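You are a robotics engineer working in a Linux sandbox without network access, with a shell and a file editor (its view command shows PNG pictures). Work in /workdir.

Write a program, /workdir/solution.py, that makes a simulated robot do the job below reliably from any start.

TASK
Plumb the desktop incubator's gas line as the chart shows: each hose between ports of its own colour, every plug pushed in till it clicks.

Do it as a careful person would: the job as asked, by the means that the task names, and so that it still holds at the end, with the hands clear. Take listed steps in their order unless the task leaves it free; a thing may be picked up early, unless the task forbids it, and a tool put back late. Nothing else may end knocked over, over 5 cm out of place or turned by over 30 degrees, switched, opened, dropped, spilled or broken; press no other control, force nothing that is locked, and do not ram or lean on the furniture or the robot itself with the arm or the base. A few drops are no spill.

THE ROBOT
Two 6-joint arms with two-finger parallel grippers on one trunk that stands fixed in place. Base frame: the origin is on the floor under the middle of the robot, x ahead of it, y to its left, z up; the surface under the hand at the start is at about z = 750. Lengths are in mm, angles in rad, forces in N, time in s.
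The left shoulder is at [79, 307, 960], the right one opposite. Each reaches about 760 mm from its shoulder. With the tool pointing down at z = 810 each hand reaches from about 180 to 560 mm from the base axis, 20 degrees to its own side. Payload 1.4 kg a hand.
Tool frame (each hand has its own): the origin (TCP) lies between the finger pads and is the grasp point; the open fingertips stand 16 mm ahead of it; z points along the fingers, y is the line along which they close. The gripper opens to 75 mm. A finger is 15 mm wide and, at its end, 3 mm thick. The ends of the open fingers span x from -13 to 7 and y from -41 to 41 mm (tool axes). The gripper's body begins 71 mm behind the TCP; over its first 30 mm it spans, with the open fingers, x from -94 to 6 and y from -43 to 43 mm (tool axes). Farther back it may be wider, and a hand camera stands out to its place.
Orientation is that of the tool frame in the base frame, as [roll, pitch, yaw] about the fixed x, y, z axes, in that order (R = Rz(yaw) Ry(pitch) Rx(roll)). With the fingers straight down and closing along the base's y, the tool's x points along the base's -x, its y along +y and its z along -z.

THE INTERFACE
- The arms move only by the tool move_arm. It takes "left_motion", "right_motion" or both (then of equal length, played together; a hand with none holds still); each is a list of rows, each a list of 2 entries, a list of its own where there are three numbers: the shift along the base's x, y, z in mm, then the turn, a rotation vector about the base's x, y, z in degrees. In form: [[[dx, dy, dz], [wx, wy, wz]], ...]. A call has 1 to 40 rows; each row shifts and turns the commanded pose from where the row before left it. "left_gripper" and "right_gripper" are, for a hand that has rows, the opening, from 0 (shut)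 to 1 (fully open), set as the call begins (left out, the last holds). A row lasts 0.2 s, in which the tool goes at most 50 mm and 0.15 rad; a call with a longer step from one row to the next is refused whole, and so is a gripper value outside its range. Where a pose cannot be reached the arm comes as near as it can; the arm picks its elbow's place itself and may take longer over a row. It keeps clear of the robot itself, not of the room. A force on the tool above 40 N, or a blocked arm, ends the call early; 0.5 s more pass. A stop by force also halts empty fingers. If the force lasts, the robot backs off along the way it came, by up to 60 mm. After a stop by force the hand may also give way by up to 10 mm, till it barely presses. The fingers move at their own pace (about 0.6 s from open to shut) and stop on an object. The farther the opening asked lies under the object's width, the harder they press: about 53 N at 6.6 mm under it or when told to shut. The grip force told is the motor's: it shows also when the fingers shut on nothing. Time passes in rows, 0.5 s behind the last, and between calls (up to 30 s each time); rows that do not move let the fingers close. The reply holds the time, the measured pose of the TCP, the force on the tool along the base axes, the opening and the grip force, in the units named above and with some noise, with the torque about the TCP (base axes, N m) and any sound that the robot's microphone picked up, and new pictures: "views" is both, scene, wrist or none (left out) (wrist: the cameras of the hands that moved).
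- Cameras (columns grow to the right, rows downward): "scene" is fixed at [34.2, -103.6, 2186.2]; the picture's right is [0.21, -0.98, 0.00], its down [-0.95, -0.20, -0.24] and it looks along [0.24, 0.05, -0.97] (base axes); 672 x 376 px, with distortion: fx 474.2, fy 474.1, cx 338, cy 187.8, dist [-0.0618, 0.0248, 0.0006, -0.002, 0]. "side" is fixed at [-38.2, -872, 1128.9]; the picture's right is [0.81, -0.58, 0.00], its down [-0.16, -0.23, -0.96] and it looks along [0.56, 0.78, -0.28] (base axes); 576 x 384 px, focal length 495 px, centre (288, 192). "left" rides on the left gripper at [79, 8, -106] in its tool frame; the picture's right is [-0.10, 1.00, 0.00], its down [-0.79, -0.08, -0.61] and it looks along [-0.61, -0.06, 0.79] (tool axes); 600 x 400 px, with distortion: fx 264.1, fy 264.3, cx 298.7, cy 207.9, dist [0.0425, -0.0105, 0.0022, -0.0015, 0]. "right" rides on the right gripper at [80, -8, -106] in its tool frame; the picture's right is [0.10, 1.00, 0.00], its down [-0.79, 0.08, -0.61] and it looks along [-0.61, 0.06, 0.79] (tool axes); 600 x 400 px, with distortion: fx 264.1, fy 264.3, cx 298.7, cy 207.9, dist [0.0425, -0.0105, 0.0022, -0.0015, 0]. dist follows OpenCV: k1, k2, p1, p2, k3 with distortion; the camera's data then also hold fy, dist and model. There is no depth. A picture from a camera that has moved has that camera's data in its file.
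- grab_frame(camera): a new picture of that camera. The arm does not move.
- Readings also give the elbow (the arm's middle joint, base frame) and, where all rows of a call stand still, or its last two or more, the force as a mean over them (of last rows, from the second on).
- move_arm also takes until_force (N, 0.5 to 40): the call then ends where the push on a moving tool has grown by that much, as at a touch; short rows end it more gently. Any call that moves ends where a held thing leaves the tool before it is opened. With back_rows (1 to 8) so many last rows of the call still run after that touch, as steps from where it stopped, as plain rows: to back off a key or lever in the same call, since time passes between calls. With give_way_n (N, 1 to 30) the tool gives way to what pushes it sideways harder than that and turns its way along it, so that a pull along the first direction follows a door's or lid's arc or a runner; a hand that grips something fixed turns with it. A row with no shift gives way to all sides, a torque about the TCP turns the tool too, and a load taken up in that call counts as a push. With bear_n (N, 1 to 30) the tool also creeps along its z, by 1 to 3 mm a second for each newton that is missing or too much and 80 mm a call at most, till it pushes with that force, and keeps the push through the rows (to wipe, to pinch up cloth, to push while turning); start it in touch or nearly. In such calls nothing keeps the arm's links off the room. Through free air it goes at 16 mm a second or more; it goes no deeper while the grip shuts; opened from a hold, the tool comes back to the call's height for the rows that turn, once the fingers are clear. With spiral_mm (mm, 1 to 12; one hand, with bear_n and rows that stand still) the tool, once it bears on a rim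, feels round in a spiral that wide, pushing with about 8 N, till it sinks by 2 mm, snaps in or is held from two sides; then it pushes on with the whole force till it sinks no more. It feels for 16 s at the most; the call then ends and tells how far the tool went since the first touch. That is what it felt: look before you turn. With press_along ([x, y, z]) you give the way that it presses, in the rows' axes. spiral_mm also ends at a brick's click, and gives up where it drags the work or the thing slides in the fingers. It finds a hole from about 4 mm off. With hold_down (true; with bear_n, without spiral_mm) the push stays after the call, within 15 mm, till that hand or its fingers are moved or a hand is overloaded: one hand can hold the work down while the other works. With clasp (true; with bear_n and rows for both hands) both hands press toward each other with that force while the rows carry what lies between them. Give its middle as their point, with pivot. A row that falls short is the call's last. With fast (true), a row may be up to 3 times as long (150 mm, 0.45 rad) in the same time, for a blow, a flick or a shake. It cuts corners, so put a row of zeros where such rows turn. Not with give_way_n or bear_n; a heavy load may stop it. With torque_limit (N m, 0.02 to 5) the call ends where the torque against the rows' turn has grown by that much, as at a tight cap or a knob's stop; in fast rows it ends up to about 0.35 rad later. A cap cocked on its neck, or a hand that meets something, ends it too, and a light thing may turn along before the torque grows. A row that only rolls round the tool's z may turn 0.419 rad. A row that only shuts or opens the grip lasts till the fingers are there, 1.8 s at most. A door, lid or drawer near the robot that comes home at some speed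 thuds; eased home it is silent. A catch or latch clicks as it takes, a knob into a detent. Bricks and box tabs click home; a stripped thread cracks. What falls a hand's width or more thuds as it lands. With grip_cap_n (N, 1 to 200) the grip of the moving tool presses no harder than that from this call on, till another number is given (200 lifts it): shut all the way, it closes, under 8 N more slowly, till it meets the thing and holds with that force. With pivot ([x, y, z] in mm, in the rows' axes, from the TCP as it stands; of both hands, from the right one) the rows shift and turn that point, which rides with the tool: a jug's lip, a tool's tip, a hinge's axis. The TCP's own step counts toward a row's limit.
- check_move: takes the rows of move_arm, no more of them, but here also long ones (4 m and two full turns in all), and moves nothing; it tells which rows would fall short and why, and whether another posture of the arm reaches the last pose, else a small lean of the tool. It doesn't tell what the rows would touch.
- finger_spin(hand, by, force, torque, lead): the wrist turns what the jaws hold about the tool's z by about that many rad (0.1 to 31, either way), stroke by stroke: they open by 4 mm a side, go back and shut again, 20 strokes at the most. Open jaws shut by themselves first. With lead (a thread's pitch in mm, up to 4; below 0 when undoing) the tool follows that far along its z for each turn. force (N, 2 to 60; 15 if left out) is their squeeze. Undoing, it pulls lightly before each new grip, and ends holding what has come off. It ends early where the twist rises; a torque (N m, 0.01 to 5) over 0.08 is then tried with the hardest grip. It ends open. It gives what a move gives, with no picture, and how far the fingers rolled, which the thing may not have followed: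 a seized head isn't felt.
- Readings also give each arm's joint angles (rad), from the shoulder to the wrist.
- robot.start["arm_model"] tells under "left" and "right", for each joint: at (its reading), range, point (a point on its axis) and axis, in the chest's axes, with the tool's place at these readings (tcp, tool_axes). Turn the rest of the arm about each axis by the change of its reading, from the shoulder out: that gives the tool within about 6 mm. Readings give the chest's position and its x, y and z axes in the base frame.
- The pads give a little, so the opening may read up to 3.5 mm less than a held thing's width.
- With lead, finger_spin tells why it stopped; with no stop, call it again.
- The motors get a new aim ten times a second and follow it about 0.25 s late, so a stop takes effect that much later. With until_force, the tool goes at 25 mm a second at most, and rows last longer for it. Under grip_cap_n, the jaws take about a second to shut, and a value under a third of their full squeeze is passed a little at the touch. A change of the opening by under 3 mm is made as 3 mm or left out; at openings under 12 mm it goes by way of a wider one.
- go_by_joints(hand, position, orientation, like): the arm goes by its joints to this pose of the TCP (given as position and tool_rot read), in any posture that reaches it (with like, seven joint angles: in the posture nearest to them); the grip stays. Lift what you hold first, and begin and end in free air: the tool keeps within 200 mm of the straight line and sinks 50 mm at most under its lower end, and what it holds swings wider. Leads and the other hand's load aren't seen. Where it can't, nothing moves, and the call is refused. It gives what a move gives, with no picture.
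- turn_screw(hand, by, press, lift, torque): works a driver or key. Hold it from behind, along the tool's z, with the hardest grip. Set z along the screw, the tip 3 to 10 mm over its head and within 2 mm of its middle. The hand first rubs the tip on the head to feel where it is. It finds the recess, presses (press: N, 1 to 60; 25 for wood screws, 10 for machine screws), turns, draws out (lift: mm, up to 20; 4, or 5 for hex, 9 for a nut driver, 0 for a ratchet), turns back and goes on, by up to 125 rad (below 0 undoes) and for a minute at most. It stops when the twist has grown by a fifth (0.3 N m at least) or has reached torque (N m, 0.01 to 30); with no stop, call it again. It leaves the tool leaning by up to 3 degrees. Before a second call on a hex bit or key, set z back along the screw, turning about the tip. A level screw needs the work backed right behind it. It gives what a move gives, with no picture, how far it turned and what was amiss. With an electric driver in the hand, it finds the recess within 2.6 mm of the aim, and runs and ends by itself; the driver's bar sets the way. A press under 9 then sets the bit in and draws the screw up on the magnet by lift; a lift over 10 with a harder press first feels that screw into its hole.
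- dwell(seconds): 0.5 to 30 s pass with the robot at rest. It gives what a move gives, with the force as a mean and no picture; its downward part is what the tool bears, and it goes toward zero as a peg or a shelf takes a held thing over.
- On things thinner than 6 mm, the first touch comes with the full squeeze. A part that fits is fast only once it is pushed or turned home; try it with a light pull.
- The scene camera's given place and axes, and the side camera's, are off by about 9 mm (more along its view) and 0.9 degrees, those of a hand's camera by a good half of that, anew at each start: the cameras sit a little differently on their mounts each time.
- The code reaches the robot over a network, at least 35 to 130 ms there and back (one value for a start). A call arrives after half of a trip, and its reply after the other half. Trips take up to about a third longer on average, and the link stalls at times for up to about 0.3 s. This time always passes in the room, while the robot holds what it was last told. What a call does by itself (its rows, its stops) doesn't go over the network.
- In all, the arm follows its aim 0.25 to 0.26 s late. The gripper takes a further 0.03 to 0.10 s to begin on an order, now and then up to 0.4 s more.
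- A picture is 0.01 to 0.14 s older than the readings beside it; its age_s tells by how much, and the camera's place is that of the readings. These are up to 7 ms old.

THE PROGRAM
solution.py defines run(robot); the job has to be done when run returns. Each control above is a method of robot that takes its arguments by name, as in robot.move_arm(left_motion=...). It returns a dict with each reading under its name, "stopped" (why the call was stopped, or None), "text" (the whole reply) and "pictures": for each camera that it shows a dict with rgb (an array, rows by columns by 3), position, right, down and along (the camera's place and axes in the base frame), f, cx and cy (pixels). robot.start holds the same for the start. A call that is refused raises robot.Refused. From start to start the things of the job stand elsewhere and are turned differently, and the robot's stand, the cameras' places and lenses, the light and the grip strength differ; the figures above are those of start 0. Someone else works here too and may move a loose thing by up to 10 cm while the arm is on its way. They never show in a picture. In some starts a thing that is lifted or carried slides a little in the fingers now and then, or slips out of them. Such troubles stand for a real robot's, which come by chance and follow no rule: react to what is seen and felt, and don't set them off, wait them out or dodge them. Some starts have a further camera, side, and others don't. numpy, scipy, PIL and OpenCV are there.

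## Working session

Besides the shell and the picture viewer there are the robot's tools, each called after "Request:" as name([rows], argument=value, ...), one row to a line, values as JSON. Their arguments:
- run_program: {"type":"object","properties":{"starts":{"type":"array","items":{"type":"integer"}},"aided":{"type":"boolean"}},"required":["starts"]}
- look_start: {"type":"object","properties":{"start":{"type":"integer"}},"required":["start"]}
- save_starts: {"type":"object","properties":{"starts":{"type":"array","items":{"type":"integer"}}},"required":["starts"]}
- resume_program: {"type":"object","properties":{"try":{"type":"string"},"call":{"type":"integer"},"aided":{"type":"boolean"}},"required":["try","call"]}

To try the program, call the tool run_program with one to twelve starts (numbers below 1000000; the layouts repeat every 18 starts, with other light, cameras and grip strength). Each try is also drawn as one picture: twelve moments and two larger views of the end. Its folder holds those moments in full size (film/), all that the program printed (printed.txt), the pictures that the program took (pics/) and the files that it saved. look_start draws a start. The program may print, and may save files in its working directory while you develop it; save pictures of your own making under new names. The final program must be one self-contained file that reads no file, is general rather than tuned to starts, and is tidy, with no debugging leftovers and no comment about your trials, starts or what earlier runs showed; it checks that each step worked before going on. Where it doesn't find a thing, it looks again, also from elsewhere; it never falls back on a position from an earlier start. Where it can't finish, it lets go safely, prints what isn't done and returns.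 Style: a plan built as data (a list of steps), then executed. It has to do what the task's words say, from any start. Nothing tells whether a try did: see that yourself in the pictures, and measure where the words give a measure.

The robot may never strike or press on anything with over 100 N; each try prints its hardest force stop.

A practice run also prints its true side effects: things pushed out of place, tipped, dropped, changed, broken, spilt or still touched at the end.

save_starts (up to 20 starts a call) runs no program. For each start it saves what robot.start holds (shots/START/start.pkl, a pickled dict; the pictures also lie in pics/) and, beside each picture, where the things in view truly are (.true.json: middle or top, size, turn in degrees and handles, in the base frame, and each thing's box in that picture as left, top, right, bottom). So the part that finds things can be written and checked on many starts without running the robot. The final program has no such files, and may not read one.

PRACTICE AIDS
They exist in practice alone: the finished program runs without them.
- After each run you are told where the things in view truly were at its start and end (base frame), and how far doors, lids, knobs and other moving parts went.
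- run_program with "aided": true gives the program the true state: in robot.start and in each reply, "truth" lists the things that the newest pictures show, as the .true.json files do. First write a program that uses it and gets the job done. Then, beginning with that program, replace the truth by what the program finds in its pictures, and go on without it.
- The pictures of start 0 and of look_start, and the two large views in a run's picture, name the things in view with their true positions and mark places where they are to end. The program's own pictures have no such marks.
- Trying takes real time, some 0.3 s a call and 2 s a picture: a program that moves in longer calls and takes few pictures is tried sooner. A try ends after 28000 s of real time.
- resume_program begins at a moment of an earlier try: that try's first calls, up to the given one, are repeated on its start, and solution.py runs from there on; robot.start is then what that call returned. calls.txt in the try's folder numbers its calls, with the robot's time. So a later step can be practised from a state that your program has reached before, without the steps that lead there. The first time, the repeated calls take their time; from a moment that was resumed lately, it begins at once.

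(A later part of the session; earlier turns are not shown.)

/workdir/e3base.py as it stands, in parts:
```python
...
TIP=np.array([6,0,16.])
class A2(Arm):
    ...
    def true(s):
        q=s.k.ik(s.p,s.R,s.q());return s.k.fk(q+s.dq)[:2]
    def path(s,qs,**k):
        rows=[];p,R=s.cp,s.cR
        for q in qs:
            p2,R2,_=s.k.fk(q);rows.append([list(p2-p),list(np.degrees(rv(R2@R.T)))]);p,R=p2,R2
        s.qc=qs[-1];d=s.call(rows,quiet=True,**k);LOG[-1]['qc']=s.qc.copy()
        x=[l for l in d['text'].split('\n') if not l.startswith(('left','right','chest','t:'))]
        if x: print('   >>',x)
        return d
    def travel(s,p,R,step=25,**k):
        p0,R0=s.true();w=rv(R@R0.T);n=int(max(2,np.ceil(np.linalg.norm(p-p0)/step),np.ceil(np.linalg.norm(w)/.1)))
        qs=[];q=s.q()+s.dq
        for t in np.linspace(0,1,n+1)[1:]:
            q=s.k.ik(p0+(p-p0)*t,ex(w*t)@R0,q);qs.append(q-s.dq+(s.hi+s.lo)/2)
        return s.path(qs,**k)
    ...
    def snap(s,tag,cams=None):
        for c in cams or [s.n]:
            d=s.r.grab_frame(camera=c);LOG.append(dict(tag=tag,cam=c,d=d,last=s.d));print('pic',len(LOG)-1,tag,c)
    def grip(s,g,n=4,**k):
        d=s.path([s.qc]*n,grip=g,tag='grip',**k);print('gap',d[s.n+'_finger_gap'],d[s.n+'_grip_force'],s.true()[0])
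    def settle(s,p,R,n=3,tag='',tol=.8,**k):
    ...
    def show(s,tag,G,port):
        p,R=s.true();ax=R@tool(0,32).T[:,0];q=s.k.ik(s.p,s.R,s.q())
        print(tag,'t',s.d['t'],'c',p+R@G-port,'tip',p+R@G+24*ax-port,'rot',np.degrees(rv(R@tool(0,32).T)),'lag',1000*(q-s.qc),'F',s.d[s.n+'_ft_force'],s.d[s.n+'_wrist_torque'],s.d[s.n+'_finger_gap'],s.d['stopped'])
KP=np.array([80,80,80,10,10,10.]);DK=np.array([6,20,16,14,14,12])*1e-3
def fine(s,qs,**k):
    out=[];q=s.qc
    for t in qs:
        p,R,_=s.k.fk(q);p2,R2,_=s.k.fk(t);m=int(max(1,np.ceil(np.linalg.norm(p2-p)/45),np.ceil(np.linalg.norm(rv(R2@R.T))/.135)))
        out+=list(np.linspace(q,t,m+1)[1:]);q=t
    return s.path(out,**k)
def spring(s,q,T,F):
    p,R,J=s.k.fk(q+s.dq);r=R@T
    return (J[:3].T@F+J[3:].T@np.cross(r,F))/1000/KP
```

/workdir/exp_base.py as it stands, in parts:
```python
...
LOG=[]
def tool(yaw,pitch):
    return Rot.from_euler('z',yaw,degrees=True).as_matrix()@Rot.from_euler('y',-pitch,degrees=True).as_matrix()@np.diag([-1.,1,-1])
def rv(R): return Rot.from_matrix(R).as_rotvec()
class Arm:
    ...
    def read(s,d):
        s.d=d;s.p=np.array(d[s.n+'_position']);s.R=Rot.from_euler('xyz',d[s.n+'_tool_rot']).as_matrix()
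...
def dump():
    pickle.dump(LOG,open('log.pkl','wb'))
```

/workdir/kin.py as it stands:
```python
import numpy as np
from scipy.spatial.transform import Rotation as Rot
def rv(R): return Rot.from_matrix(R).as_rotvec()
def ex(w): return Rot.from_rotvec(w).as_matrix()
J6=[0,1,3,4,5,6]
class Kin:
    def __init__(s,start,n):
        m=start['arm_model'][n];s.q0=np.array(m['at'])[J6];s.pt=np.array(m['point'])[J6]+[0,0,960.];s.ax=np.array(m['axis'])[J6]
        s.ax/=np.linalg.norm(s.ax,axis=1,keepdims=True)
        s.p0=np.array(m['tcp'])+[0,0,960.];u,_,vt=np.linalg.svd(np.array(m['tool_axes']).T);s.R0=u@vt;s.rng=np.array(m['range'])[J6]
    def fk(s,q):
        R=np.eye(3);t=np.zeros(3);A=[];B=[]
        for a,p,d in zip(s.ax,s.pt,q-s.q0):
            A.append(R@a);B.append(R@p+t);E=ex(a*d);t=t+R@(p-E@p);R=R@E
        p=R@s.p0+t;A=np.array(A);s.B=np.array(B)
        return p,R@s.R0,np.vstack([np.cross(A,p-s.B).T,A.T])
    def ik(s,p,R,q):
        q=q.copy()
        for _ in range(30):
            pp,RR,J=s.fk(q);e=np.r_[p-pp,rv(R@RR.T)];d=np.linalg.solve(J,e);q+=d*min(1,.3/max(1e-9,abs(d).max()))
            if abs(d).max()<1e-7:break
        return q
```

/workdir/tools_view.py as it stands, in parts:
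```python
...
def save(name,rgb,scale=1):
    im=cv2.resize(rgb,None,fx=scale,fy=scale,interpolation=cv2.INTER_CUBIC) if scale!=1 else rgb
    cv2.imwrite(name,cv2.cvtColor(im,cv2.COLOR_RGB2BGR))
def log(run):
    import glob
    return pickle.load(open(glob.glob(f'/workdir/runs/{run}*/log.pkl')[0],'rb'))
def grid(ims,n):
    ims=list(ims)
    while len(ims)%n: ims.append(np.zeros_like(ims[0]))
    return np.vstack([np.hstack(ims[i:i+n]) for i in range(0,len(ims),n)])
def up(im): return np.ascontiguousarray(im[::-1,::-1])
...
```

```bash
cd /workdir && cat > e7.py <<'E'
def run(robot):
    LOG.append(dict(tag='start',d=robot.start))
    L,R=A2(robot,'left'),A2(robot,'right')
    try:
        L.travel(np.array([400,330,930.]),tool(-30,20))
        R.travel(np.array([400,-60,900.]),tool(0,32),grip=.42)
        c=np.array([467,-14,758.]);Q=tool(-7,32);ax=np.array([np.cos(np.radians(-7)),np.sin(np.radians(-7)),0])
        g=c-1*ax+[0,0,-8]-Q@TIP
        R.travel(g+[-15,0,50],Q);R.settle(g+[-8,0,20],Q,tag='above',n=1);R.bias*=0
        R.travel(g+[0,0,-9],Q,step=5);print(R.true()[0]-g);R.snap('at')
        R.grip(0)
        p,Q=R.true();G=(c-p)@Q;G[1]=0;print('G',G)
        R.travel(p+[-20,0,45],Q,step=12)
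        port=np.array([501.5,63.1,789.3]);Q=tool(0,32);T=G+Q.T@[27,0,0]
        R.travel(port-[25,0,-8]-Q@T,Q,step=12)
        L.travel(np.array([440,270,860.]),tool(-60,25));L.travel(np.array([455,230,820.]),tool(-70,28),step=12)
        def tip():
            p,Q=R.true();return p+Q@T-port
        def probe(off,F=2.5):
            qt=R.k.ik(port+[2,*off]-Q@T,Q,R.q())-R.dq;qb=R.k.ik(port+[-12,*off]-Q@T,Q,qt)-R.dq
            s=np.sign(qt-qb);lag=DK*s;qb=qt-s*np.maximum(abs(qt-qb),.015)
            qs=[qb-DK*s]*3+list(np.linspace(qb,qt,6)+lag)+[qt+lag+spring(R,qt,T,[f,0,0]) for f in (F/2,F,F,F)]
            fine(R,qs,tag='probe');LOG[-1]['tip']=tip()
            print('probe',off,'tip',tip(),'d',tip()[1:]-off,'q',1000*(R.k.ik(R.p,R.R,qt)-qt),'F',R.d['right_ft_force'])
            return qt
        off=np.zeros(2)
        for i in range(8):
            probe(off)
            if np.linalg.norm(tip()[1:])<.8: break
            off=off-.6*tip()[1:]
        R.snap('p',['right','left'])
        for F in list(range(4,34,2))+[20,12,5,0]:
            q=R.k.ik(port+[max(0,tip()[0]-.33*max(F-2,0)),*tip()[1:]]-Q@T,Q,R.q())-R.dq
            fine(R,[q+spring(R,q,T,[F,0,0])]*3,tag='push');R.show(f'F{F}',G,port)
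            if F in (10,20,32): R.snap('f',['left'])
            if R.d['stopped']: break
        R.snap('end',['right','left'])
        print({k:v for k,v in R.d.items() if k not in ('pictures','text')})
        q=R.k.ik(R.p,R.R,R.q())
        for F in (-2,-4,0):
            fine(R,[q+spring(R,q,T,[F,0,0])]*3,tag='pull');R.show(f'F{F}',G,port)
        R.grip(.42);R.snap('open',['right','left'])
        p,Q2=R.true();R.travel(p+[-10,0,35],Q2,step=8);R.snap('up',['right','left'])
        R.travel(p+[-50,0,70],Q2,step=12);R.snap('up',['right','left'])
    finally:
        dump()
E
cat exp_base.py kin.py e3base.py e7.py > solution.py
```

```text
(no output)
```

Request:
run_program(starts=[0], aided=true)

```text
start 0: the program crashed; ended at 74 s after 46 calls; force stops 0; side effects: none; picture: runs/008_start0/film.png
truly, at the start (base frame, mm): black gas hose middle [296.0, 367.0, 753.0]; black hose plug middle [410.0, 384.0, 758.0], turned -97.0 degrees; black hose plug middle [404.0, 325.0, 758.0], turned -97.0 degrees; black gas hose middle [252.0, 131.0, 753.0]; black hose plug middle [361.0, 94.0, 758.0], turned -124.0 degrees; black hose plug middle [328.0, 44.0, 758.0], turned -124.0 degrees; yellow gas hose middle [349.0, 232.0, 753.0]; yellow hose plug middle [465.0, 207.0, 758.0], turned -117.0 degrees; yellow hose plug middle [438.0, 153.0, 758.0], turned -117.0 degrees; blue gas hose middle [349.0, -29.0, 753.0]; blue hose plug middle [467.0, -14.0, 758.0], turned -97.0 degrees; blue hose plug middle [460.0, -74.0, 758.0], turned -97.0 degrees; green gas hose middle [255.0, -294.0, 753.0]; green hose plug middle [360.0, -246.0, 758.0], turned -80.0 degrees; green hose plug middle [370.0, -305.0, 758.0], turned -80.0 degrees; blue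 gas hose middle [330.0, -429.0, 753.0]
truly, at the end (base frame, mm): black gas hose middle [296.0, 367.0, 753.0]; black hose plug middle [410.0, 384.0, 758.0], turned -97.0 degrees; black hose plug middle [404.0, 325.0, 758.0], turned -97.0 degrees; black gas hose middle [252.0, 131.0, 753.0]; black hose plug middle [362.0, 95.0, 758.0], turned -123.0 degrees; black hose plug middle [327.0, 44.0, 758.0], turned -124.0 degrees; yellow gas hose middle [349.0, 232.0, 753.0]; yellow hose plug middle [465.0, 207.0, 758.0], turned -117.0 degrees; yellow hose plug middle [438.0, 153.0, 758.0], turned -117.0 degrees; blue gas hose middle [353.0, 33.0, 756.0]; blue hose plug middle [476.0, 79.0, 758.0], turned -87.0 degrees; blue hose plug middle [448.0, -62.0, 758.0], turned -118.0 degrees; green gas hose middle [255.0, -294.0, 753.0]; green hose plug middle [360.0, -246.0, 758.0], turned -80.0 degrees; green hose plug middle [370.0, -305.0, 758.0], turned -80.0 degrees; blue gas hose middle [330.0, -429.0, 753.0]
', 'centre': [448.0, -63.0, 758.0], 'size': [16.0, 16.0, 48.0], 'yaw': -115.0, 'tilt': 90, 'foot_top_z': [749.0, 767.0]}, {'name': 'green gas hose', 'centre': [255.0, -294.0, 753.0], 'corners': [[339.0, -249.0, 758.0], [184.0, -284.0, 752.0], [189.0, -329.0, 752.0], [349.0, -309.0, 758.0]], 'top_z': 758.0}, {'name': 'green hose plug', 'centre': [360.0, -246.0, 758.0], 'size': [16.0, 16.0, 48.0], 'yaw': -80.0, 'tilt': 90, 'foot_top_z': [750.0, 766.0]}, {'name': 'green hose plug', 'centre': [370.0, -305.0, 758.0], 'size': [16.0, 16.0, 48.0], 'yaw': -80.0, 'tilt': 90, 'foot_top_z': [750.0, 766.0]}, {'name': 'blue gas hose', 'centre': [330.0, -429.0, 753.0], 'corners': [[273.0, -380.0, 752.0], [258.0, -418.0, 752.0], [402.0, -490.0, 758.0], [425.0, -435.0, 758.0]],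 'top_z': 758.0}]}
   >> ['stops so far: 1']
F-2 t 69.5 c [-29.3   2.5 -10.6] tip [ -5.4   3.5 -12.1] rot [-6.7  3.3  2.6] lag [  16.   156.8 -298.3  223.6   46.4  -40.5] F [-4.1, -11.6, 13.5] [0.09, -0.63, -0.29] 15.0 None
   >> ['stops so far: 1']
F-4 t 70.3 c [-29.3   2.4 -10.9] tip [ -5.4   3.5 -12.4] rot [-6.8  3.4  2.7] lag [   6.6  155.6 -307.   192.3   67.   -43.3] F [-3.7, -11.4, 13.4] [0.11, -0.58, -0.29] 15.0 None
   >> ['stops so far: 1']
F0 t 71.5 c [-28.    2.4 -10.9] tip [ -4.1   3.4 -12.4] rot [-6.9  3.3  2.6] lag [  23.8  167.9 -307.2  264.8   26.   -42.1] F [-6.0, -11.5, 12.1] [0.12, -0.47, -0.25] 15.0 None
   >> ['stops so far: 1']
gap 30.6 0.0 [456.8  79.5 765.2]
pic 44 open right
pic 45 open left
Traceback (most recent call last):
  File "solution.py", line 157, in run
    p,Q2=R.true();R.travel(p+[-10,0,35],Q2,step=8);R.snap('up',['right','left'])
                  ~~~~~~~~^^^^^^^^^^^^^^^^^^^^^^^^
  File "solution.py", line 75, in travel
    return s.path(qs,**k)
           ~~~~~~^^^^^^^^
  File "solution.py", line 66, in path
    s.qc=qs[-1];d=s.call(rows,quiet=True,**k);LOG[-1]['qc']=s.qc.copy()
                  ~~~~~~^^^^^^^^^^^^^^^^^^^^^
  File "solution.py", line 15, in call
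    d=s.r.move_arm(**a,**k);s.read(d)
Refused: row 1 steps farther than a row can; nothing moved
```

```bash
cd /workdir && cut -c1-240 runs/008_start0/printed.txt
```

```text
above 0 t 12.4 err [-1.7 -2.5 -3.7] [-0.4  0.4 -0.2] q [-1.1  4.5  6.3 -0.7  2.2  2.5] bias [ 0.7 -3.1 -4.4  0.5 -1.5 -1.7] F [-0.2, 0.3, -0.6]
[-5.3 -0.1 -1.8]
pic 6 at right
gap 15.0 53.0 [458.2 -13.  765. ]
G [-3.7  0.  10.7]
probe [0. 0.] tip [ 2.8 -0.5  2.1] d [-0.5  2.1] q [-3.3 -7.3  5.7 -3.5 -5.5 -1.6] F [-7.2, -5.0, -1.1]
probe [ 0.3 -1.3] tip [ 2.8 -0.2  1.9] d [-0.5  3.1] q [-0.5 -6.6  1.7  1.2  3.3 -0.5] F [-7.2, -6.1, 1.0]
probe [ 0.4 -2.4] tip [ 2.8 -0.3  1.6] d [-0.7  3.9] q [ -0.5 -10.5   6.8  -2.3   3.9  -3.1] F [-5.2, -2.3, 0.7]
probe [ 0.6 -3.3] tip [ 3.5 -0.3  1.2] d [-0.9  4.6] q [ -0.9 -10.    4.1  -0.8   6.3   0.6] F [-8.0, -5.5, 1.2]
probe [ 0.8 -4.1] tip [ 2.3  2.5 -1.5] d [1.7 2.5] q [ 2.  -6.5  5.6 -8.3  0.8  2.3] F [-7.6, -4.7, 0.6]
probe [-0.7 -3.1] tip [ 2.   2.3 -0.7] d [3.  2.5] q [ 3.9 -2.3 -2.7 -2.7  1.   4.5] F [-2.8, 0.4, 0.5]
probe [-2.1 -2.7] tip [ 2.9 -0.4  1.5] d [1.7 4.2] q [ 0.6 -6.4 -2.5  0.7 -1.3 -1.2] F [-6.9, -4.8, 1.9]
probe [-1.9 -3.6] tip [ 2.1 -2.5 -1.4] d [-0.7  2.2] q [-0.4 -9.8 12.1 -7.6  1.6 -0.2] F [-6.7, -4.2, 0.0]
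pic 20 p right
pic 21 p left
F4 t 51.0 c [-24.5  -2.3  -1.1] tip [-0.5 -2.3 -0.9] rot [ 0.3 -0.4 -0.1] lag [ 17.6   2.5  19.4  54.9 -42.4   0.7] F [-4.8, -2.2, -0.9] [0.02, 0.07, 0.0] 15.0 None
F6 t 52.2 c [-23.7  -2.3  -0.9] tip [ 0.3 -2.4 -0.7] rot [ 0.3 -0.5 -0.2] lag [ 25.1   6.3  25.4  84.3 -64.7   0. ] F [-6.1, -1.6, -0.2] [0.03, 0.11, 0.04] 15.0 None
F8 t 53.5 c [-23.1  -2.4  -0.6] tip [ 0.9 -2.5 -0.4] rot [ 0.4 -0.6 -0.3] lag [ 33.8   9.1  32.4 115.1 -85.8   0.8] F [-7.6, -1.6, -1.2] [-0.03, 0.18, 0.03] 15.0 None
F10 t 54.7 c [-22.5  -2.2  -0.6] tip [ 1.5 -2.4 -0.3] rot [ 0.5 -0.7 -0.4] lag [  42.6   15.    33.9  149.3 -107.1    3. ] F [-11.1, -3.6, -1.4] [0.03, 0.21, 0.07] 15.0 None
pic 26 f left
F12 t 56.1 c [-21.6  -2.5  -0.4] tip [ 2.4 -2.7 -0. ] rot [ 0.5 -0.8 -0.5] lag [  50.1   17.8   39.9  180.6 -128.7    2.6] F [-9.8, 1.3, -0.5] [-0.05, 0.19, 0.06] 15.0 None
F14 t 57.3 c [-21.3  -2.3  -0. ] tip [ 2.7 -2.6  0.3] rot [ 0.6 -0.9 -0.5] lag [  59.9   20.6   46.7  211.5 -149.9    4.4] F [-10.0, 1.6, -0.8] [0.02, 0.29, -0.05] 15.0 None
F16 t 58.6 c [-20.5  -2.4   0.1] tip [ 3.5 -2.7  0.5] rot [ 0.6 -0.9 -0.7] lag [  67.3   27.4   45.4  248.2 -171.8    5.7] F [-15.3, -1.8, -0.5] [-0.04, 0.22, 0.02] 15.0 None
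F18 t 59.8 c [-20.   -2.4   0.4] tip [ 4.  -2.7  0.8] rot [ 0.7 -1.  -0.8] lag [  75.8   30.2   51.8  279.7 -194.3    6.4] F [-13.5, 2.3, -0.1] [0.03, 0.33, 0.06] 15.0 None
F20 t 61.0 c [-19.2  -2.7   0.2] tip [ 4.8 -3.   0.7] rot [ 0.8 -1.1 -0.8] lag [  83.3   33.6   59.2  308.2 -216.6    5.8] F [-18.7, -0.5, -0.4] [0.04, 0.32, 0.02] 15.0 None
pic 32 f left
F22 t 62.5 c [-18.5  -2.5   0.5] tip [ 5.5 -2.9  1. ] rot [ 0.7 -1.1 -1. ] lag [  92.6   40.8   55.1  349.2 -237.     8.3] F [-21.9, -3.3, -1.4] [0.03, 0.33, 0.01] 15.0 None
F24 t 63.7 c [-17.8  -2.7   0.7] tip [ 6.2 -3.2  1.3] rot [ 0.8 -1.2 -1.1] lag [ 100.5   42.8   63.4  378.6 -258.8    9.1] F [-22.4, -2.9, -1.3] [0.01, 0.34, 0.04] 15.0 None
F26 t 65.0 c [-17.4  -2.6   1.1] tip [ 6.6 -3.1  1.6] rot [ 0.8 -1.3 -1.2] lag [ 110.1   47.3   66.5  412.7 -278.5   11.1] F [-25.1, -2.0, -2.0] [0.07, 0.39, 0.02] 15.0 None
F28 t 66.2 c [-16.5  -2.7   1. ] tip [ 7.5 -3.3  1.6] rot [ 0.8 -1.5 -1.3] lag [ 117.9   53.3   68.6  445.2 -299.3   11.3] F [-25.8, -1.3, -1.4] [0.06, 0.4, 0.04] 15.0 None
   >> ['stops so far: 1', 'stopped in row 3 (right hand): the arm was blocked; the commanded pose is now the measured one']
F30 t 67.9 c [-23.1  -3.1  -0.2] tip [ 0.9 -3.3  0.1] rot [ 0.5 -0.7 -0.4] lag [ 133.2   43.7   98.9  476.9 -329.7    3.2] F [-1.3, -1.7, -1.0] [-0.01, -0.01, 0.0] 15.0 stopped in row 3 (right hand): the arm was blocked; the commanded pose 
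pic 38 end right
pic 39 end left
{'stopped': 'stopped in row 3 (right hand): the arm was blocked; the commanded pose is now the measured one', 't': 67.9, 'left_position': [444.8, 234.5, 822.1], 'left_tool_rot': [-3.107, 0.496, 1.92], 'left_ft_force': [0.2, 0.2, 0.0], 'left
   >> ['stops so far: 1']
F-2 t 69.5 c [-29.3   2.5 -10.6] tip [ -5.4   3.5 -12.1] rot [-6.7  3.3  2.6] lag [  16.   156.8 -298.3  223.6   46.4  -40.5] F [-4.1, -11.6, 13.5] [0.09, -0.63, -0.29] 15.0 None
   >> ['stops so far: 1']
F-4 t 70.3 c [-29.3   2.4 -10.9] tip [ -5.4   3.5 -12.4] rot [-6.8  3.4  2.7] lag [   6.6  155.6 -307.   192.3   67.   -43.3] F [-3.7, -11.4, 13.4] [0.11, -0.58, -0.29] 15.0 None
   >> ['stops so far: 1']
F0 t 71.5 c [-28.    2.4 -10.9] tip [ -4.1   3.4 -12.4] rot [-6.9  3.3  2.6] lag [  23.8  167.9 -307.2  264.8   26.   -42.1] F [-6.0, -11.5, 12.1] [0.12, -0.47, -0.25] 15.0 None
   >> ['stops so far: 1']
gap 30.6 0.0 [456.8  79.5 765.2]
pic 44 open right
pic 45 open left
Traceback (most recent call last):
  File "solution.py", line 157, in run
    p,Q2=R.true();R.travel(p+[-10,0,35],Q2,step=8);R.snap('up',['right','left'])
                  ~~~~~~~~^^^^^^^^^^^^^^^^^^^^^^^^
  File "solution.py", line 75, in travel
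    return s.path(qs,**k)
           ~~~~~~^^^^^^^^
  File "solution.py", line 66, in path
    s.qc=qs[-1];d=s.call(rows,quiet=True,**k);LOG[-1]['qc']=s.qc.copy()
                  ~~~~~~^^^^^^^^^^^^^^^^^^^^^
  File "solution.py", line 15, in call
    d=s.r.move_arm(**a,**k);s.read(d)
Refused: row 1 steps farther than a row can; nothing moved
```

```bash
cd /workdir && head -20 runs/008_start0/calls.txt && python - <<'E'
from tools_view import *
L=log('008')
for i,l in enumerate(L[:22]): print(i,l['tag'],l.get('arm'),l['d'].get('t'),l.get('tip'))
save('tmp/a.png',grid([up(L[i]['d']['pictures'][c]['rgb']) for i,c in ((20,'right'),(21,'left'),(26,'left'),(32,'left'))],2))
E
```

```text
1 2.2 s move_arm
2 5.0 s move_arm
3 6.6 s move_arm
4 12.4 s move_arm
5 14.3 s move_arm
6 14.4 s grab_frame
7 16.0 s move_arm
8 17.7 s move_arm
9 19.7 s move_arm
10 21.6 s move_arm
11 23.4 s move_arm
12 26.7 s move_arm
13 29.9 s move_arm
14 33.2 s move_arm
15 36.4 s move_arm
16 39.7 s move_arm
17 42.9 s move_arm
18 46.1 s move_arm
19 49.4 s move_arm
20 49.6 s grab_frame
0 start None 0.0 None
1  left 2.2 None
2  right 5.0 None
3  right 6.6 None
4 above right 12.4 None
5  right 14.3 None
6 at None None None
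7 grip right 16.0 None
8  right 17.7 None
9  right 19.7 None
10  left 21.6 None
11  left 23.4 None
12 probe right 26.7 [ 2.75817444 -0.49933503  2.1410458 ]
13 probe right 29.9 [ 2.75175974 -0.18133084  1.85588421]
14 probe right 33.2 [ 2.75808188 -0.32306624  1.55162358]
15 probe right 36.4 [ 3.45320428 -0.2767576   1.23987586]
16 probe right 39.7 [ 2.31299777  2.50683274 -1.54255438]
17 probe right 42.9 [ 2.01721017  2.31028306 -0.68766856]
18 probe right 46.1 [ 2.86522843 -0.44659297  1.47497014]
19 probe right 49.4 [ 2.06829383 -2.50655772 -1.42308969]
20 p None None None
21 p None None None
```

View /workdir/tmp/a.png

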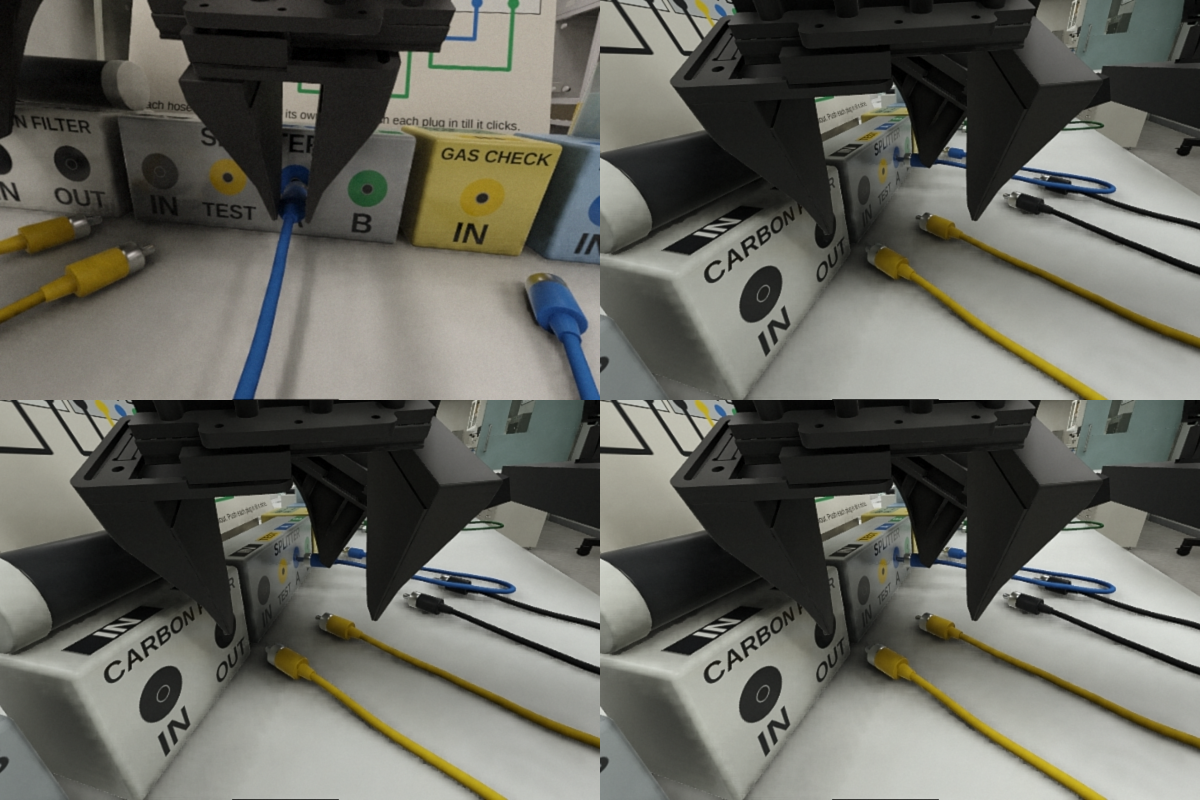

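```bash
cd /workdir && python - <<'E'
from tools_view import *
import numpy as np
L=log('008')
s={k:v for k,v in L[0]['d'].items() if k not in('pictures','truth')}
open('st8.py','w').write('ST='+repr({'arm_model':s['arm_model']})+'\nQC='+repr(L[15]['qc'].tolist())+'\n')
E
cat > e8.py <<'E'
def run(robot):
    robot.start['arm_model']=ST['arm_model']
    LOG.append(dict(tag='start',d=robot.start))
    L,R=A2(robot,'left'),A2(robot,'right');R.qc=np.array(QC);R.cp,R.cR,_=R.k.fk(R.qc)
    try:
        G=np.array([-3.7,0,10.7])
        port=np.array([501.5,63.1,789.3]);Q=tool(0,32);T=G+Q.T@[27,0,0]
        def tip():
            p,Q=R.true();return p+Q@T-port
        def mv(qs,tag,**k):
            fine(R,qs,tag=tag,**k);R.show(tag,G,port)
            if R.d['stopped']: R.qc=R.k.ik(R.p,R.R,R.q());R.cp,R.cR,_=R.k.fk(R.qc)
        R.snap('p',['left'])
        for F in list(range(4,30,2))+[20,12,5,0]:
            q=R.k.ik(port+[max(0,tip()[0]-.33*max(F-2,0)),*tip()[1:]]-Q@T,Q,R.q())-R.dq
            mv([q+spring(R,q,T,[F,0,0])]*3,f'F{F}')
            if F in (10,20,28): R.snap('f',['left'])
            if R.d['stopped']: break
        R.snap('end',['right','left'])
        q=R.k.ik(R.p,R.R,R.q())
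        for F in (0,-2,-4,0):
            mv([q+spring(R,q,T,[F,0,0])]*3,f'F{F}')
        R.grip(.42);R.snap('open',['right','left'])
        p,Q2=R.true();R.travel(p+[-10,0,35],Q2,step=8);R.snap('up',['right','left'])
        R.travel(p+[-50,0,70],Q2,step=12);R.snap('up',['right','left'])
    finally:
        dump()
E
sed -i "s/if not l.startswith(('left','right','chest','t:'))/if not l.startswith(('left','right','chest','t:','truth','{'))/" e3base.py
cat exp_base.py kin.py e3base.py st8.py e8.py > solution.py
```

```text
(no output)
```

Request:
resume_program(try="008_start0", call=15)

```text
start 0: the program ran to its end; ended at 70 s after 37 calls; force stops 0; side effects: none; picture: runs/009_start0/film.png
truly, at the start (base frame, mm): black gas hose middle [296.0, 367.0, 753.0]; black hose plug middle [410.0, 384.0, 758.0], turned -97.0 degrees; black hose plug middle [404.0, 325.0, 758.0], turned -97.0 degrees; black gas hose middle [252.0, 131.0, 753.0]; black hose plug middle [361.0, 94.0, 758.0], turned -124.0 degrees; black hose plug middle [328.0, 44.0, 758.0], turned -124.0 degrees; yellow gas hose middle [349.0, 232.0, 753.0]; yellow hose plug middle [465.0, 207.0, 758.0], turned -117.0 degrees; yellow hose plug middle [438.0, 153.0, 758.0], turned -117.0 degrees; blue gas hose middle [349.0, -29.0, 753.0]; blue hose plug middle [467.0, -14.0, 758.0], turned -97.0 degrees; blue hose plug middle [460.0, -74.0, 758.0], turned -97.0 degrees; green gas hose middle [255.0, -294.0, 753.0]; green hose plug middle [360.0, -246.0, 758.0], turned -80.0 degrees; green hose plug middle [370.0, -305.0, 758.0], turned -80.0 degrees; blue gas hose middle [330.0, -429.0, 753.0]
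truly, at the end (base frame, mm): black gas hose middle [296.0, 367.0, 753.0]; black hose plug middle [410.0, 384.0, 758.0], turned -97.0 degrees; black hose plug middle [404.0, 325.0, 758.0], turned -97.0 degrees; black gas hose middle [252.0, 131.0, 753.0]; black hose plug middle [361.0, 94.0, 758.0], turned -124.0 degrees; black hose plug middle [328.0, 44.0, 758.0], turned -124.0 degrees; yellow gas hose middle [349.0, 232.0, 753.0]; yellow hose plug middle [465.0, 207.0, 758.0], turned -117.0 degrees; yellow hose plug middle [438.0, 153.0, 758.0], turned -117.0 degrees; blue gas hose middle [363.0, 22.0, 764.0]; blue hose plug middle [486.0, 67.0, 790.0], turned -90.0 degrees; blue hose plug middle [457.0, -71.0, 758.0], turned -116.0 degrees; green gas hose middle [255.0, -294.0, 753.0]; green hose plug middle [360.0, -246.0, 758.0], turned -80.0 degrees; green hose plug middle [370.0, -305.0, 758.0], turned -80.0 degrees; blue gas hose middle [330.0, -429.0, 753.0]
 [  76.5   26.8   60.   268.8 -190.6    7.1] F [-14.3, 1.4, -3.9] [-0.02, 0.43, 0.07] 15.0 None
F20 t 47.9 c [-14.8  -0.7   3.9] tip [ 9.2 -1.1  4.5] rot [ 0.9 -1.6 -1. ] lag [  85.3   27.8   69.1  297.7 -210.     9. ] F [-15.1, 2.7, -4.7] [-0.04, 0.48, -0.01] 15.0 None
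pic 12 f left
F22 t 49.3 c [-14.1  -0.7   4.1] tip [ 9.9 -1.2  4.8] rot [ 1.  -1.6 -1.2] lag [  94.4   32.    74.3  329.9 -231.1   12.2] F [-18.4, 0.9, -5.9] [-0.02, 0.46, 0.06] 15.0 None
F24 t 50.5 c [-13.   -0.7   4.1] tip [11.  -1.2  4.9] rot [ 1.1 -1.7 -1.2] lag [ 102.4   36.9   77.6  361.2 -253.    10.3] F [-20.2, 0.7, -4.5] [0.03, 0.45, 0.0] 15.0 None
F26 t 51.8 c [-12.1  -1.    4.6] tip [11.9 -1.5  5.3] rot [ 1.2 -1.8 -1.3] lag [ 110.4   38.4   85.1  393.2 -275.    11.4] F [-19.5, 2.9, -5.7] [-0.03, 0.52, 0.02] 15.0 None
   >> ['heard: snap']
F28 t 53.0 c [-7.3 -1.1  4.6] tip [16.7 -1.8  5.6] rot [ 1.6 -2.4 -1.5] lag [ 114.1   46.4   86.6  413.2 -296.6    9.7] F [-23.1, 0.7, -4.5] [0.05, 0.55, -0.02] 15.0 None
pic 17 f left
F20 t 54.6 c [-9.1 -0.3  3.5] tip [14.9 -0.7  4.2] rot [ 0.9 -1.6 -1.1] lag [  91.2   25.3   82.6  292.2 -203.2   16.5] F [-26.0, -7.1, -3.5] [0.11, 0.02, -0.1] 15.0 None
pic 19 f left
F12 t 56.2 c [-12.   -0.4   3. ] tip [12.  -0.7  3.4] rot [ 0.5 -1.  -0.7] lag [  57.3    7.4   64.1  170.5 -120.    11.6] F [-16.2, -4.6, -1.5] [0.06, 0.01, -0.07] 15.0 None
F5 t 57.6 c [-14.4   0.    2.7] tip [ 9.6 -0.1  2.8] rot [ 0.  -0.4 -0.3] lag [ 27.6   3.   27.3  74.2 -46.5   8.9] F [-10.1, -6.6, -1.1] [0.04, 0.0, -0.03] 15.0 None
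F0 t 58.9 c [-16.    0.1   2.6] tip [8.  0.1 2.7] rot [-0.1 -0.2 -0.1] lag [ 3.7 -3.2  7.8 -3.3  5.5  4.7] F [-4.7, -4.8, -1.4] [0.0, 0.01, 0.02] 15.0 None
pic 23 end right
pic 24 end left
F0 t 60.4 c [-16.9   0.3   2.5] tip [7.1 0.3 2.6] rot [-0.1 -0.2 -0.1] lag [ 1.5 -2.2  4.5 -1.8  0.6  1.5] F [-2.1, -2.1, -0.1] [-0.01, 0.08, 0.01] 15.0 None
F-2 t 61.6 c [-18.8   2.2   2.1] tip [5.2 2.3 2.1] rot [-0.1 -0.1  0.3] lag [ -3.1  -5.6   1.4 -37.7  21.   -0.7] F [-3.0, -4.0, -0.4] [0.0, -0.09, -0.03] 15.0 None
F-4 t 62.9 c [-19.6   2.3   2. ] tip [4.4 2.4 2. ] rot [-0.1  0.1  0.4] lag [-12.2  -8.9  -4.5 -68.3  39.6  -1.5] F [2.8, 0.0, 0.1] [-0.01, -0.1, 0.02] 15.0 None
F0 t 64.1 c [-16.6   0.1   2.4] tip [7.4 0.1 2.5] rot [-0.1 -0.2 -0.1] lag [ 1.1 -2.5  5.7 -3.7  1.1  0.8] F [-1.4, -0.7, -0.8] [-0.04, 0.1, 0.06] 15.0 None
gap 31.9 0.0 [476.2  63.2 798.7]
pic 30 open right
pic 31 open left
pic 33 up right
pic 34 up left
pic 36 up right
pic 37 up left
```

```bash
cd /workdir && cut -c1-220 runs/009_start0/printed.txt | head -16; python - <<'E'
from tools_view import *
L=log('009')
print([ (k,v) for k,v in L[16]['d'].items() if not k.startswith(('left','right'))])
save('tmp/a.png',grid([up(L[i]['d']['pictures'][c]['rgb']) for i,c in ((23,'right'),(24,'left'),(30,'right'),(33,'right'),(36,'right'),(37,'left'))],2))
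E
```

```text
pic 1 p left
F4 t 37.8 c [-23.1   0.    1.7] tip [ 0.9 -0.1  1.9] rot [ 0.2 -0.6 -0.3] lag [ 19.3   3.   18.8  54.2 -37.    3.5] F [-5.8, -1.7, -0.2] [-0.02, 0.04, 0.01] 15.0 None
F6 t 39.1 c [-22.4  -0.1   2.1] tip [ 1.6 -0.2  2.4] rot [ 0.3 -0.7 -0.3] lag [ 26.7   5.8  26.3  83.8 -60.    3.1] F [-6.3, -2.7, -1.0] [-0.01, 0.12, -0.01] 15.0 None
F8 t 40.3 c [-21.4  -0.2   2.4] tip [ 2.6 -0.4  2.8] rot [ 0.4 -0.8 -0.5] lag [ 34.8  10.1  30.4 115.5 -81.4   4.9] F [-6.5, -1.0, -3.0] [0.0, 0.18, 0.01] 15.0 None
F10 t 41.5 c [-19.9  -0.3   2.5] tip [ 4.1 -0.5  2.9] rot [ 0.6 -0.9 -0.5] lag [  42.1   12.9   38.8  141.6 -105.4    4.3] F [-6.8, 1.6, -3.5] [-0.09, 0.23, 0.0] 15.0 None
pic 6 f left
F12 t 42.9 c [-19.2  -0.1   2.8] tip [ 4.8 -0.4  3.2] rot [ 0.6 -0.9 -0.7] lag [  51.8   17.2   40.8  179.  -126.2    8. ] F [-9.4, -0.2, -2.9] [-0.09, 0.29, 0.03] 15.0 None
F14 t 44.1 c [-18.5  -0.3   2.9] tip [ 5.5 -0.6  3.3] rot [ 0.7 -1.  -0.8] lag [  59.5   19.8   48.2  209.  -149.     7.7] F [-10.5, 0.9, -4.1] [-0.03, 0.32, 0.01] 15.0 None
F16 t 45.4 c [-17.   -0.4   3.2] tip [ 7.  -0.7  3.7] rot [ 0.7 -1.2 -0.7] lag [  67.5   24.4   51.6  239.  -169.7    5.2] F [-11.5, 1.8, -4.6] [-0.03, 0.44, -0.02] 15.0 None
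F18 t 46.6 c [-15.9  -0.4   3.3] tip [ 8.1 -0.8  3.9] rot [ 0.8 -1.3 -0.9] lag [  76.5   26.8   60.   268.8 -190.6    7.1] F [-14.3, 1.4, -3.9] [-0.02, 0.43, 0.07] 15.0 None
F20 t 47.9 c [-14.8  -0.7   3.9] tip [ 9.2 -1.1  4.5] rot [ 0.9 -1.6 -1. ] lag [  85.3   27.8   69.1  297.7 -210.     9. ] F [-15.1, 2.7, -4.7] [-0.04, 0.48, -0.01] 15.0 None
pic 12 f left
F22 t 49.3 c [-14.1  -0.7   4.1] tip [ 9.9 -1.2  4.8] rot [ 1.  -1.6 -1.2] lag [  94.4   32.    74.3  329.9 -231.1   12.2] F [-18.4, 0.9, -5.9] [-0.02, 0.46, 0.06] 15.0 None
F24 t 50.5 c [-13.   -0.7   4.1] tip [11.  -1.2  4.9] rot [ 1.1 -1.7 -1.2] lag [ 102.4   36.9   77.6  361.2 -253.    10.3] F [-20.2, 0.7, -4.5] [0.03, 0.45, 0.0] 15.0 None
F26 t 51.8 c [-12.1  -1.    4.6] tip [11.9 -1.5  5.3] rot [ 1.2 -1.8 -1.3] lag [ 110.4   38.4   85.1  393.2 -275.    11.4] F [-19.5, 2.9, -5.7] [-0.03, 0.52, 0.02] 15.0 None
   >> ['heard: snap']
[('stopped', None), ('text', "t: 53.0\nleft_position: [444.7, 234.1, 821.9]\nleft_tool_rot: [-3.107, 0.496, 1.916]\nleft_ft_force: [-4.5, 0.6, 0.2]\nleft_mean force: [-4.88, -0.19, 0.44]\nleft_wrist_torque: [0.06, 0.08, 0.05]\nleft_finger_gap: 75.0\nleft_grip_force: 0.1\nleft_joint angles: [0.068, 0.504, 0.0, 1.845, 0.611, 1.105, -1.122]\nleft_elbow: [207.1, 289.9, 1191.1]\nright_position: [479.4, 57.4, 799.5]\nright_tool_rot: [3.088, 0.546, 3.061]\nright_ft_force: [-23.1, 0.7, -4.5]\nright_mean force: [-22.43, 0.71, -5.47]\nright_wrist_torque: [0.05, 0.55, -0.02]\nright_finger_gap: 15.0\nright_grip_force: 53.2\nright_joint angles: [0.761, 0.983, 0.0, 1.129, 0.604, 1.93, 0.749]\nright_elbow: [234.0, -135.0, 1106.0]\nright joints allow a turn about the tool's z of: [1.222, -2.793]\nchest position: [-0.4, -0.0, 960.0]\nchest axes: [[1.0, 0.0, 0.0004], [0.0, 1.0, 0.0], [-0.0004, 0.0, 1.0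]]\nheard: snap"), ('t', 53.0), ('chest position', [-0.4, -0.0, 960.0]), ('chest axes', [[1.0, 0.0, 0.0004], [0.0, 1.0, 0.0], [-0.0004, 0.0, 1.0]]), ('heard', 'snap'), ('pictures', {})]
```

View /workdir/tmp/a.png

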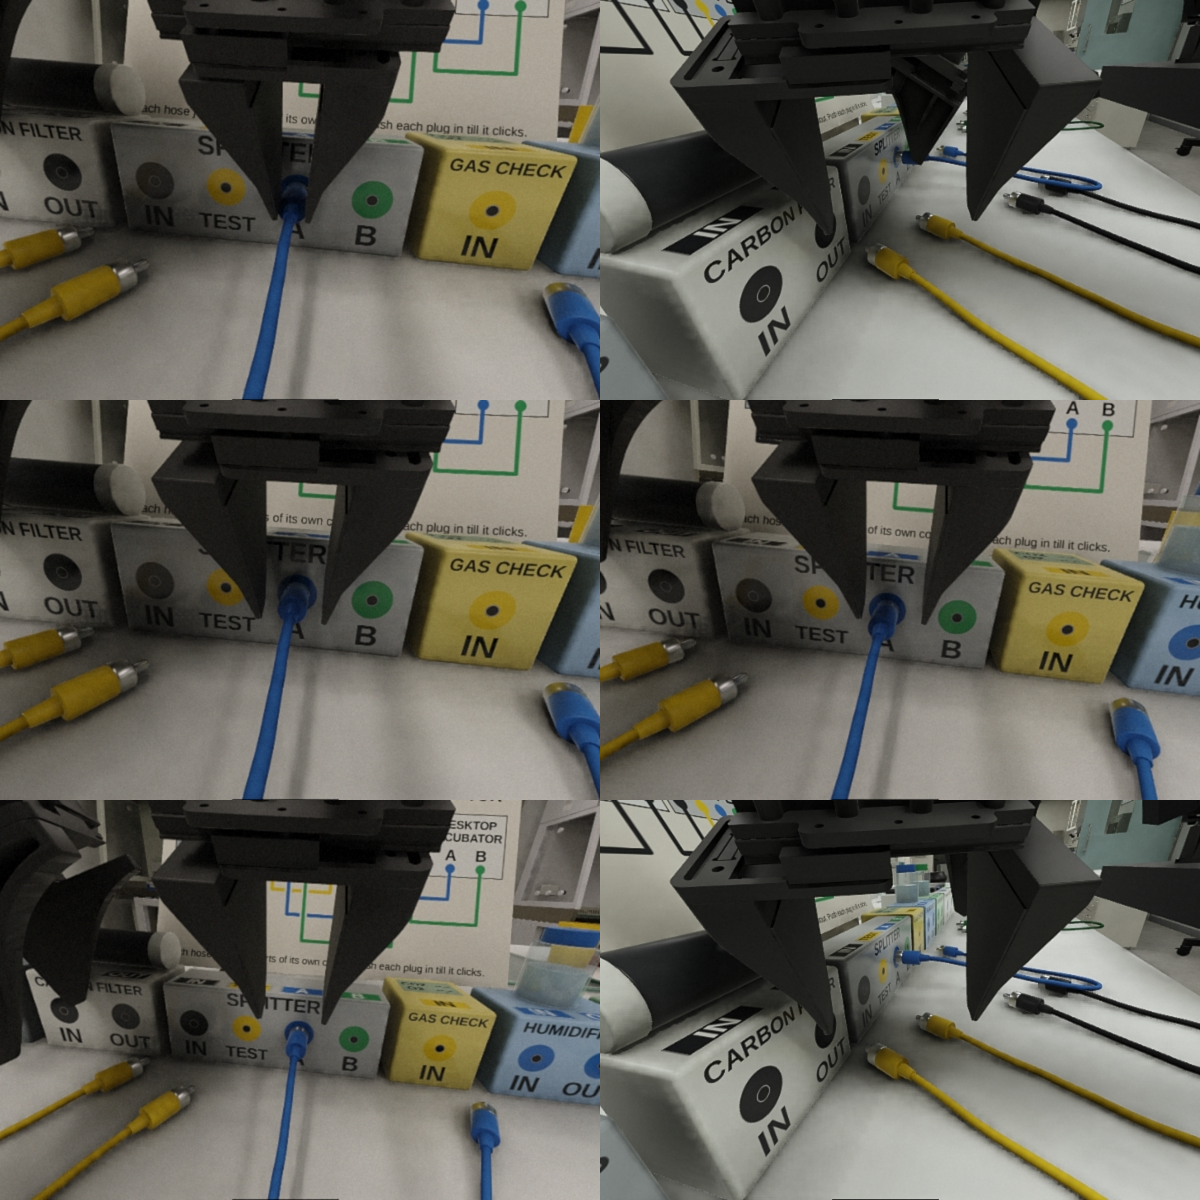

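```bash
cd /workdir && cat > lag.py <<'E'
from tools_view import *; from kin import *
exec(open('exp_base.py').read());exec(open('e3base.py').read())
L=log('008');k=Kin(L[0]['d'],'right')
for l in L:
    if l['tag']=='push' and 'qc' in l:
        d=l['d'];p=np.array(d['right_position']);R=Rot.from_euler('xyz',d['right_tool_rot']).as_matrix()
        print(l['cp']-p,np.linalg.norm(l['cp']-p).round(1),np.linalg.norm(rv(l['cR']@R.T)).round(3),d['stopped'])
print(k.rng, k.pt,k.ax,k.p0)
q=np.array(L[15]['d']['right_joint angles'])[J6]
for y in (70,0,-100,-200,-300,-450):
  for pit in (32,38):
    Q=tool(0,pit);T=np.array([-3,0,10.])+Q.T@[27,0,0]
    q=k.ik(np.array([505,y,790.])-Q@T,Q,q);p,R,J=k.fk(q);F=np.array([28,0,0.]);lag=(J[:3].T@F+J[3:].T@np.cross(R@T,F))/1000/KP
    p2,R2,_=k.fk(q+lag);print(y,pit,q.round(2).tolist(),lag*1000,p2-p,np.linalg.norm(p2-p).round(1),np.linalg.norm(rv(R2@R.T)).round(3))
E
python lag.py
```

```text
[24.5  0.5 12.4] 27.5 0.093 None
[36.   0.6 19.6] 41.0 0.14 None
[47.9  0.1 27.1] 55.0 0.188 None
[59.4 -1.2 35.1] 69.0 0.237 None
[70.3 -2.1 43.2] 82.5 0.285 None
[81.9 -4.3 51.8] 97.0 0.334 None
[92.  -6.2 60.9] 110.5 0.383 None
[102.7  -8.8  70.1] 124.7 0.433 None
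[112.4 -11.5  80.2] 138.5 0.481 None
[122.2 -15.2  89.7] 152.4 0.532 None
[131.5 -18.6 100. ] 166.2 0.58 None
[140.6 -23.1 110.4] 180.3 0.629 None
[148.6 -27.4 121.4] 193.8 0.678 None
[164.1 -31.9 133.3] 213.8 0.749 stopped in row 3 (right hand): the arm was blocked; the commanded pose is now the measured one
[[-2.6  3. ]
 [-1.5  2.1]
 [ 0.   3.1]
 [-1.5  1.5]
 [ 0.   3.1]
 [-2.1  2.1]] [[  60.  -300.   919.1]
 [  79.8 -296.9  960. ]
 [  97.4 -294.2 1223.4]
 [ 346.1 -256.1 1240.7]
 [ 385.2 -250.1 1166.7]
 [ 346.1 -255.7 1131.4]] [[ 0.   0.   1. ]
 [-0.2  1.   0. ]
 [-0.2  1.   0. ]
 [-0.2  1.   0. ]
 [-1.  -0.2  0. ]
 [-0.   0.  -1. ]] [ 301.8 -254.2 1000.5]
70 32 [0.8, 1.01, 1.08, 0.64, 1.96, 0.72] [-129.5  -41.5  -75.5 -466.4  315.3    0. ] [154.5 -31.7 122.7] 199.8 0.712
70 38 [0.82, 0.95, 1.24, 0.46, 2.04, 0.71] [-129.5  -40.4  -76.8 -436.1  298.3    0. ] [142.2 -33.2 123.3] 191.1 0.681
0 32 [0.7, 0.81, 1.47, 0.41, 1.92, 0.62] [-105.   -45.7  -94.6 -511.5  277.     0. ] [151.1 -15.8 138.5] 205.5 0.742
0 38 [0.72, 0.76, 1.6, 0.25, 1.99, 0.6] [-105.   -44.7  -94.9 -479.8  261.5    0. ] [137.8 -17.2 138.6] 196.2 0.709
-100 32 [0.51, 0.62, 1.83, 0.2, 1.83, 0.44] [ -70.   -52.  -117.9 -577.9  204.6    0. ] [151.5  -0.9 162.3] 222.1 0.791
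-100 38 [0.53, 0.58, 1.95, 0.02, 1.89, 0.43] [ -70.   -51.4 -118.1 -545.   192.5    0. ] [137.6  -1.7 163.2] 213.4 0.757
-200 32 [0.27, 0.5, 2.04, 0.06, 1.71, 0.23] [ -35.   -57.3 -135.5 -632.9  110.1    0. ] [155.3   3.5 184. ] 240.8 0.837
-200 38 [0.28, 0.46, 2.16, -0.12, 1.74, 0.23] [ -35.   -57.1 -136.4 -600.3  103.2    0. ] [140.9   3.2 186.5] 233.8 0.805
-300 32 [-0.0, 0.46, 2.11, 0.02, 1.57, -0.0] [   0.   -59.5 -142.4 -655.2   -0.     0. ] [157.2   0.  193.3] 249.2 0.857
-300 38 [-0.0, 0.42, 2.23, -0.18, 1.57, -0.0] [   0.   -59.5 -143.8 -622.9   -0.     0. ] [142.7   0.  196.8] 243.1 0.826
-450 32 [-0.4, 0.55, 1.95, 0.12, 1.37, -0.34] [  52.5  -54.9 -127.7 -608.1 -160.     0. ] [153.3  -2.6 174. ] 231.9 0.816
-450 38 [-0.41, 0.51, 2.07, -0.06, 1.32, -0.33] [  52.5  -54.5 -128.2 -575.2 -150.3    0. ] [139.1  -2.1 175.6] 224.1 0.782
```

```bash
cd /workdir && python - <<'E'
from tools_view import *
L=log('008')
open('st8.py','w').write('ST='+repr({'arm_model':L[0]['d']['arm_model']})+'\nQC='+repr(L[19]['qc'].tolist())+'\n')
E
cat > e9.py <<'E'
def run(robot):
    robot.start['arm_model']=ST['arm_model']
    LOG.append(dict(tag='start',d=robot.start))
    L,R=A2(robot,'left'),A2(robot,'right');R.qc=np.array(QC);R.cp,R.cR,_=R.k.fk(R.qc)
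    try:
        G=np.array([-3.7,0,10.7])
        port=np.array([501.5,63.1,789.3]);Q=tool(0,32);T=G+Q.T@[27,0,0]
        def mv(qs,tag,**k):
            t=R.d['t'];n=len(qs)
            try: fine(R,qs,tag=tag,**k)
            except robot.Refused as e: print('refused',e);return
            R.show(tag+f' n={n} dt={R.d["t"]-t:.1f}',G,port)
            if R.d['stopped']: R.qc=R.k.ik(R.p,R.R,R.q());R.cp,R.cR,_=R.k.fk(R.qc)
        q=R.k.ik(port+[0,-4,-3]-Q@T,Q,R.q())-R.dq
        def S(*Fs): return [q+spring(R,q,T,[F,0,0]) for F in Fs]
        def reset():
            qb=R.k.ik(port+[-10,-4,-3]-Q@T,Q,R.q())-R.dq
            fine(R,[qb]*2+[q]*2+S(2,4))
        for n in (1,2,3,4,6,10):
            reset();mv(S(8,12,16,20,24,28,31,*[34]*n,31,28,24,20),f'pulse{n}')
        reset();mv(S(8,12,16,20,24,28,31,34),'end34')
        mv(S(34),'again')
        reset();mv(S(8,12,16,20,24,28,31,*[34]*8),'giveway',give_way_n=30)
        reset();mv(S(8,12,16,20,24,28,31,*[34]*8),'fast',fast=True)
        reset();mv(S(8,12,16,20,24,28,31,*[34]*8),'bear',bear_n=30,press_along=[1,0,0])
        mv([R.qc]*10,'bear2',bear_n=30,press_along=[1,0,0])
    finally:
        dump()
E
cat exp_base.py kin.py e3base.py st8.py e9.py > solution.py
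```

```text
(no output)
```

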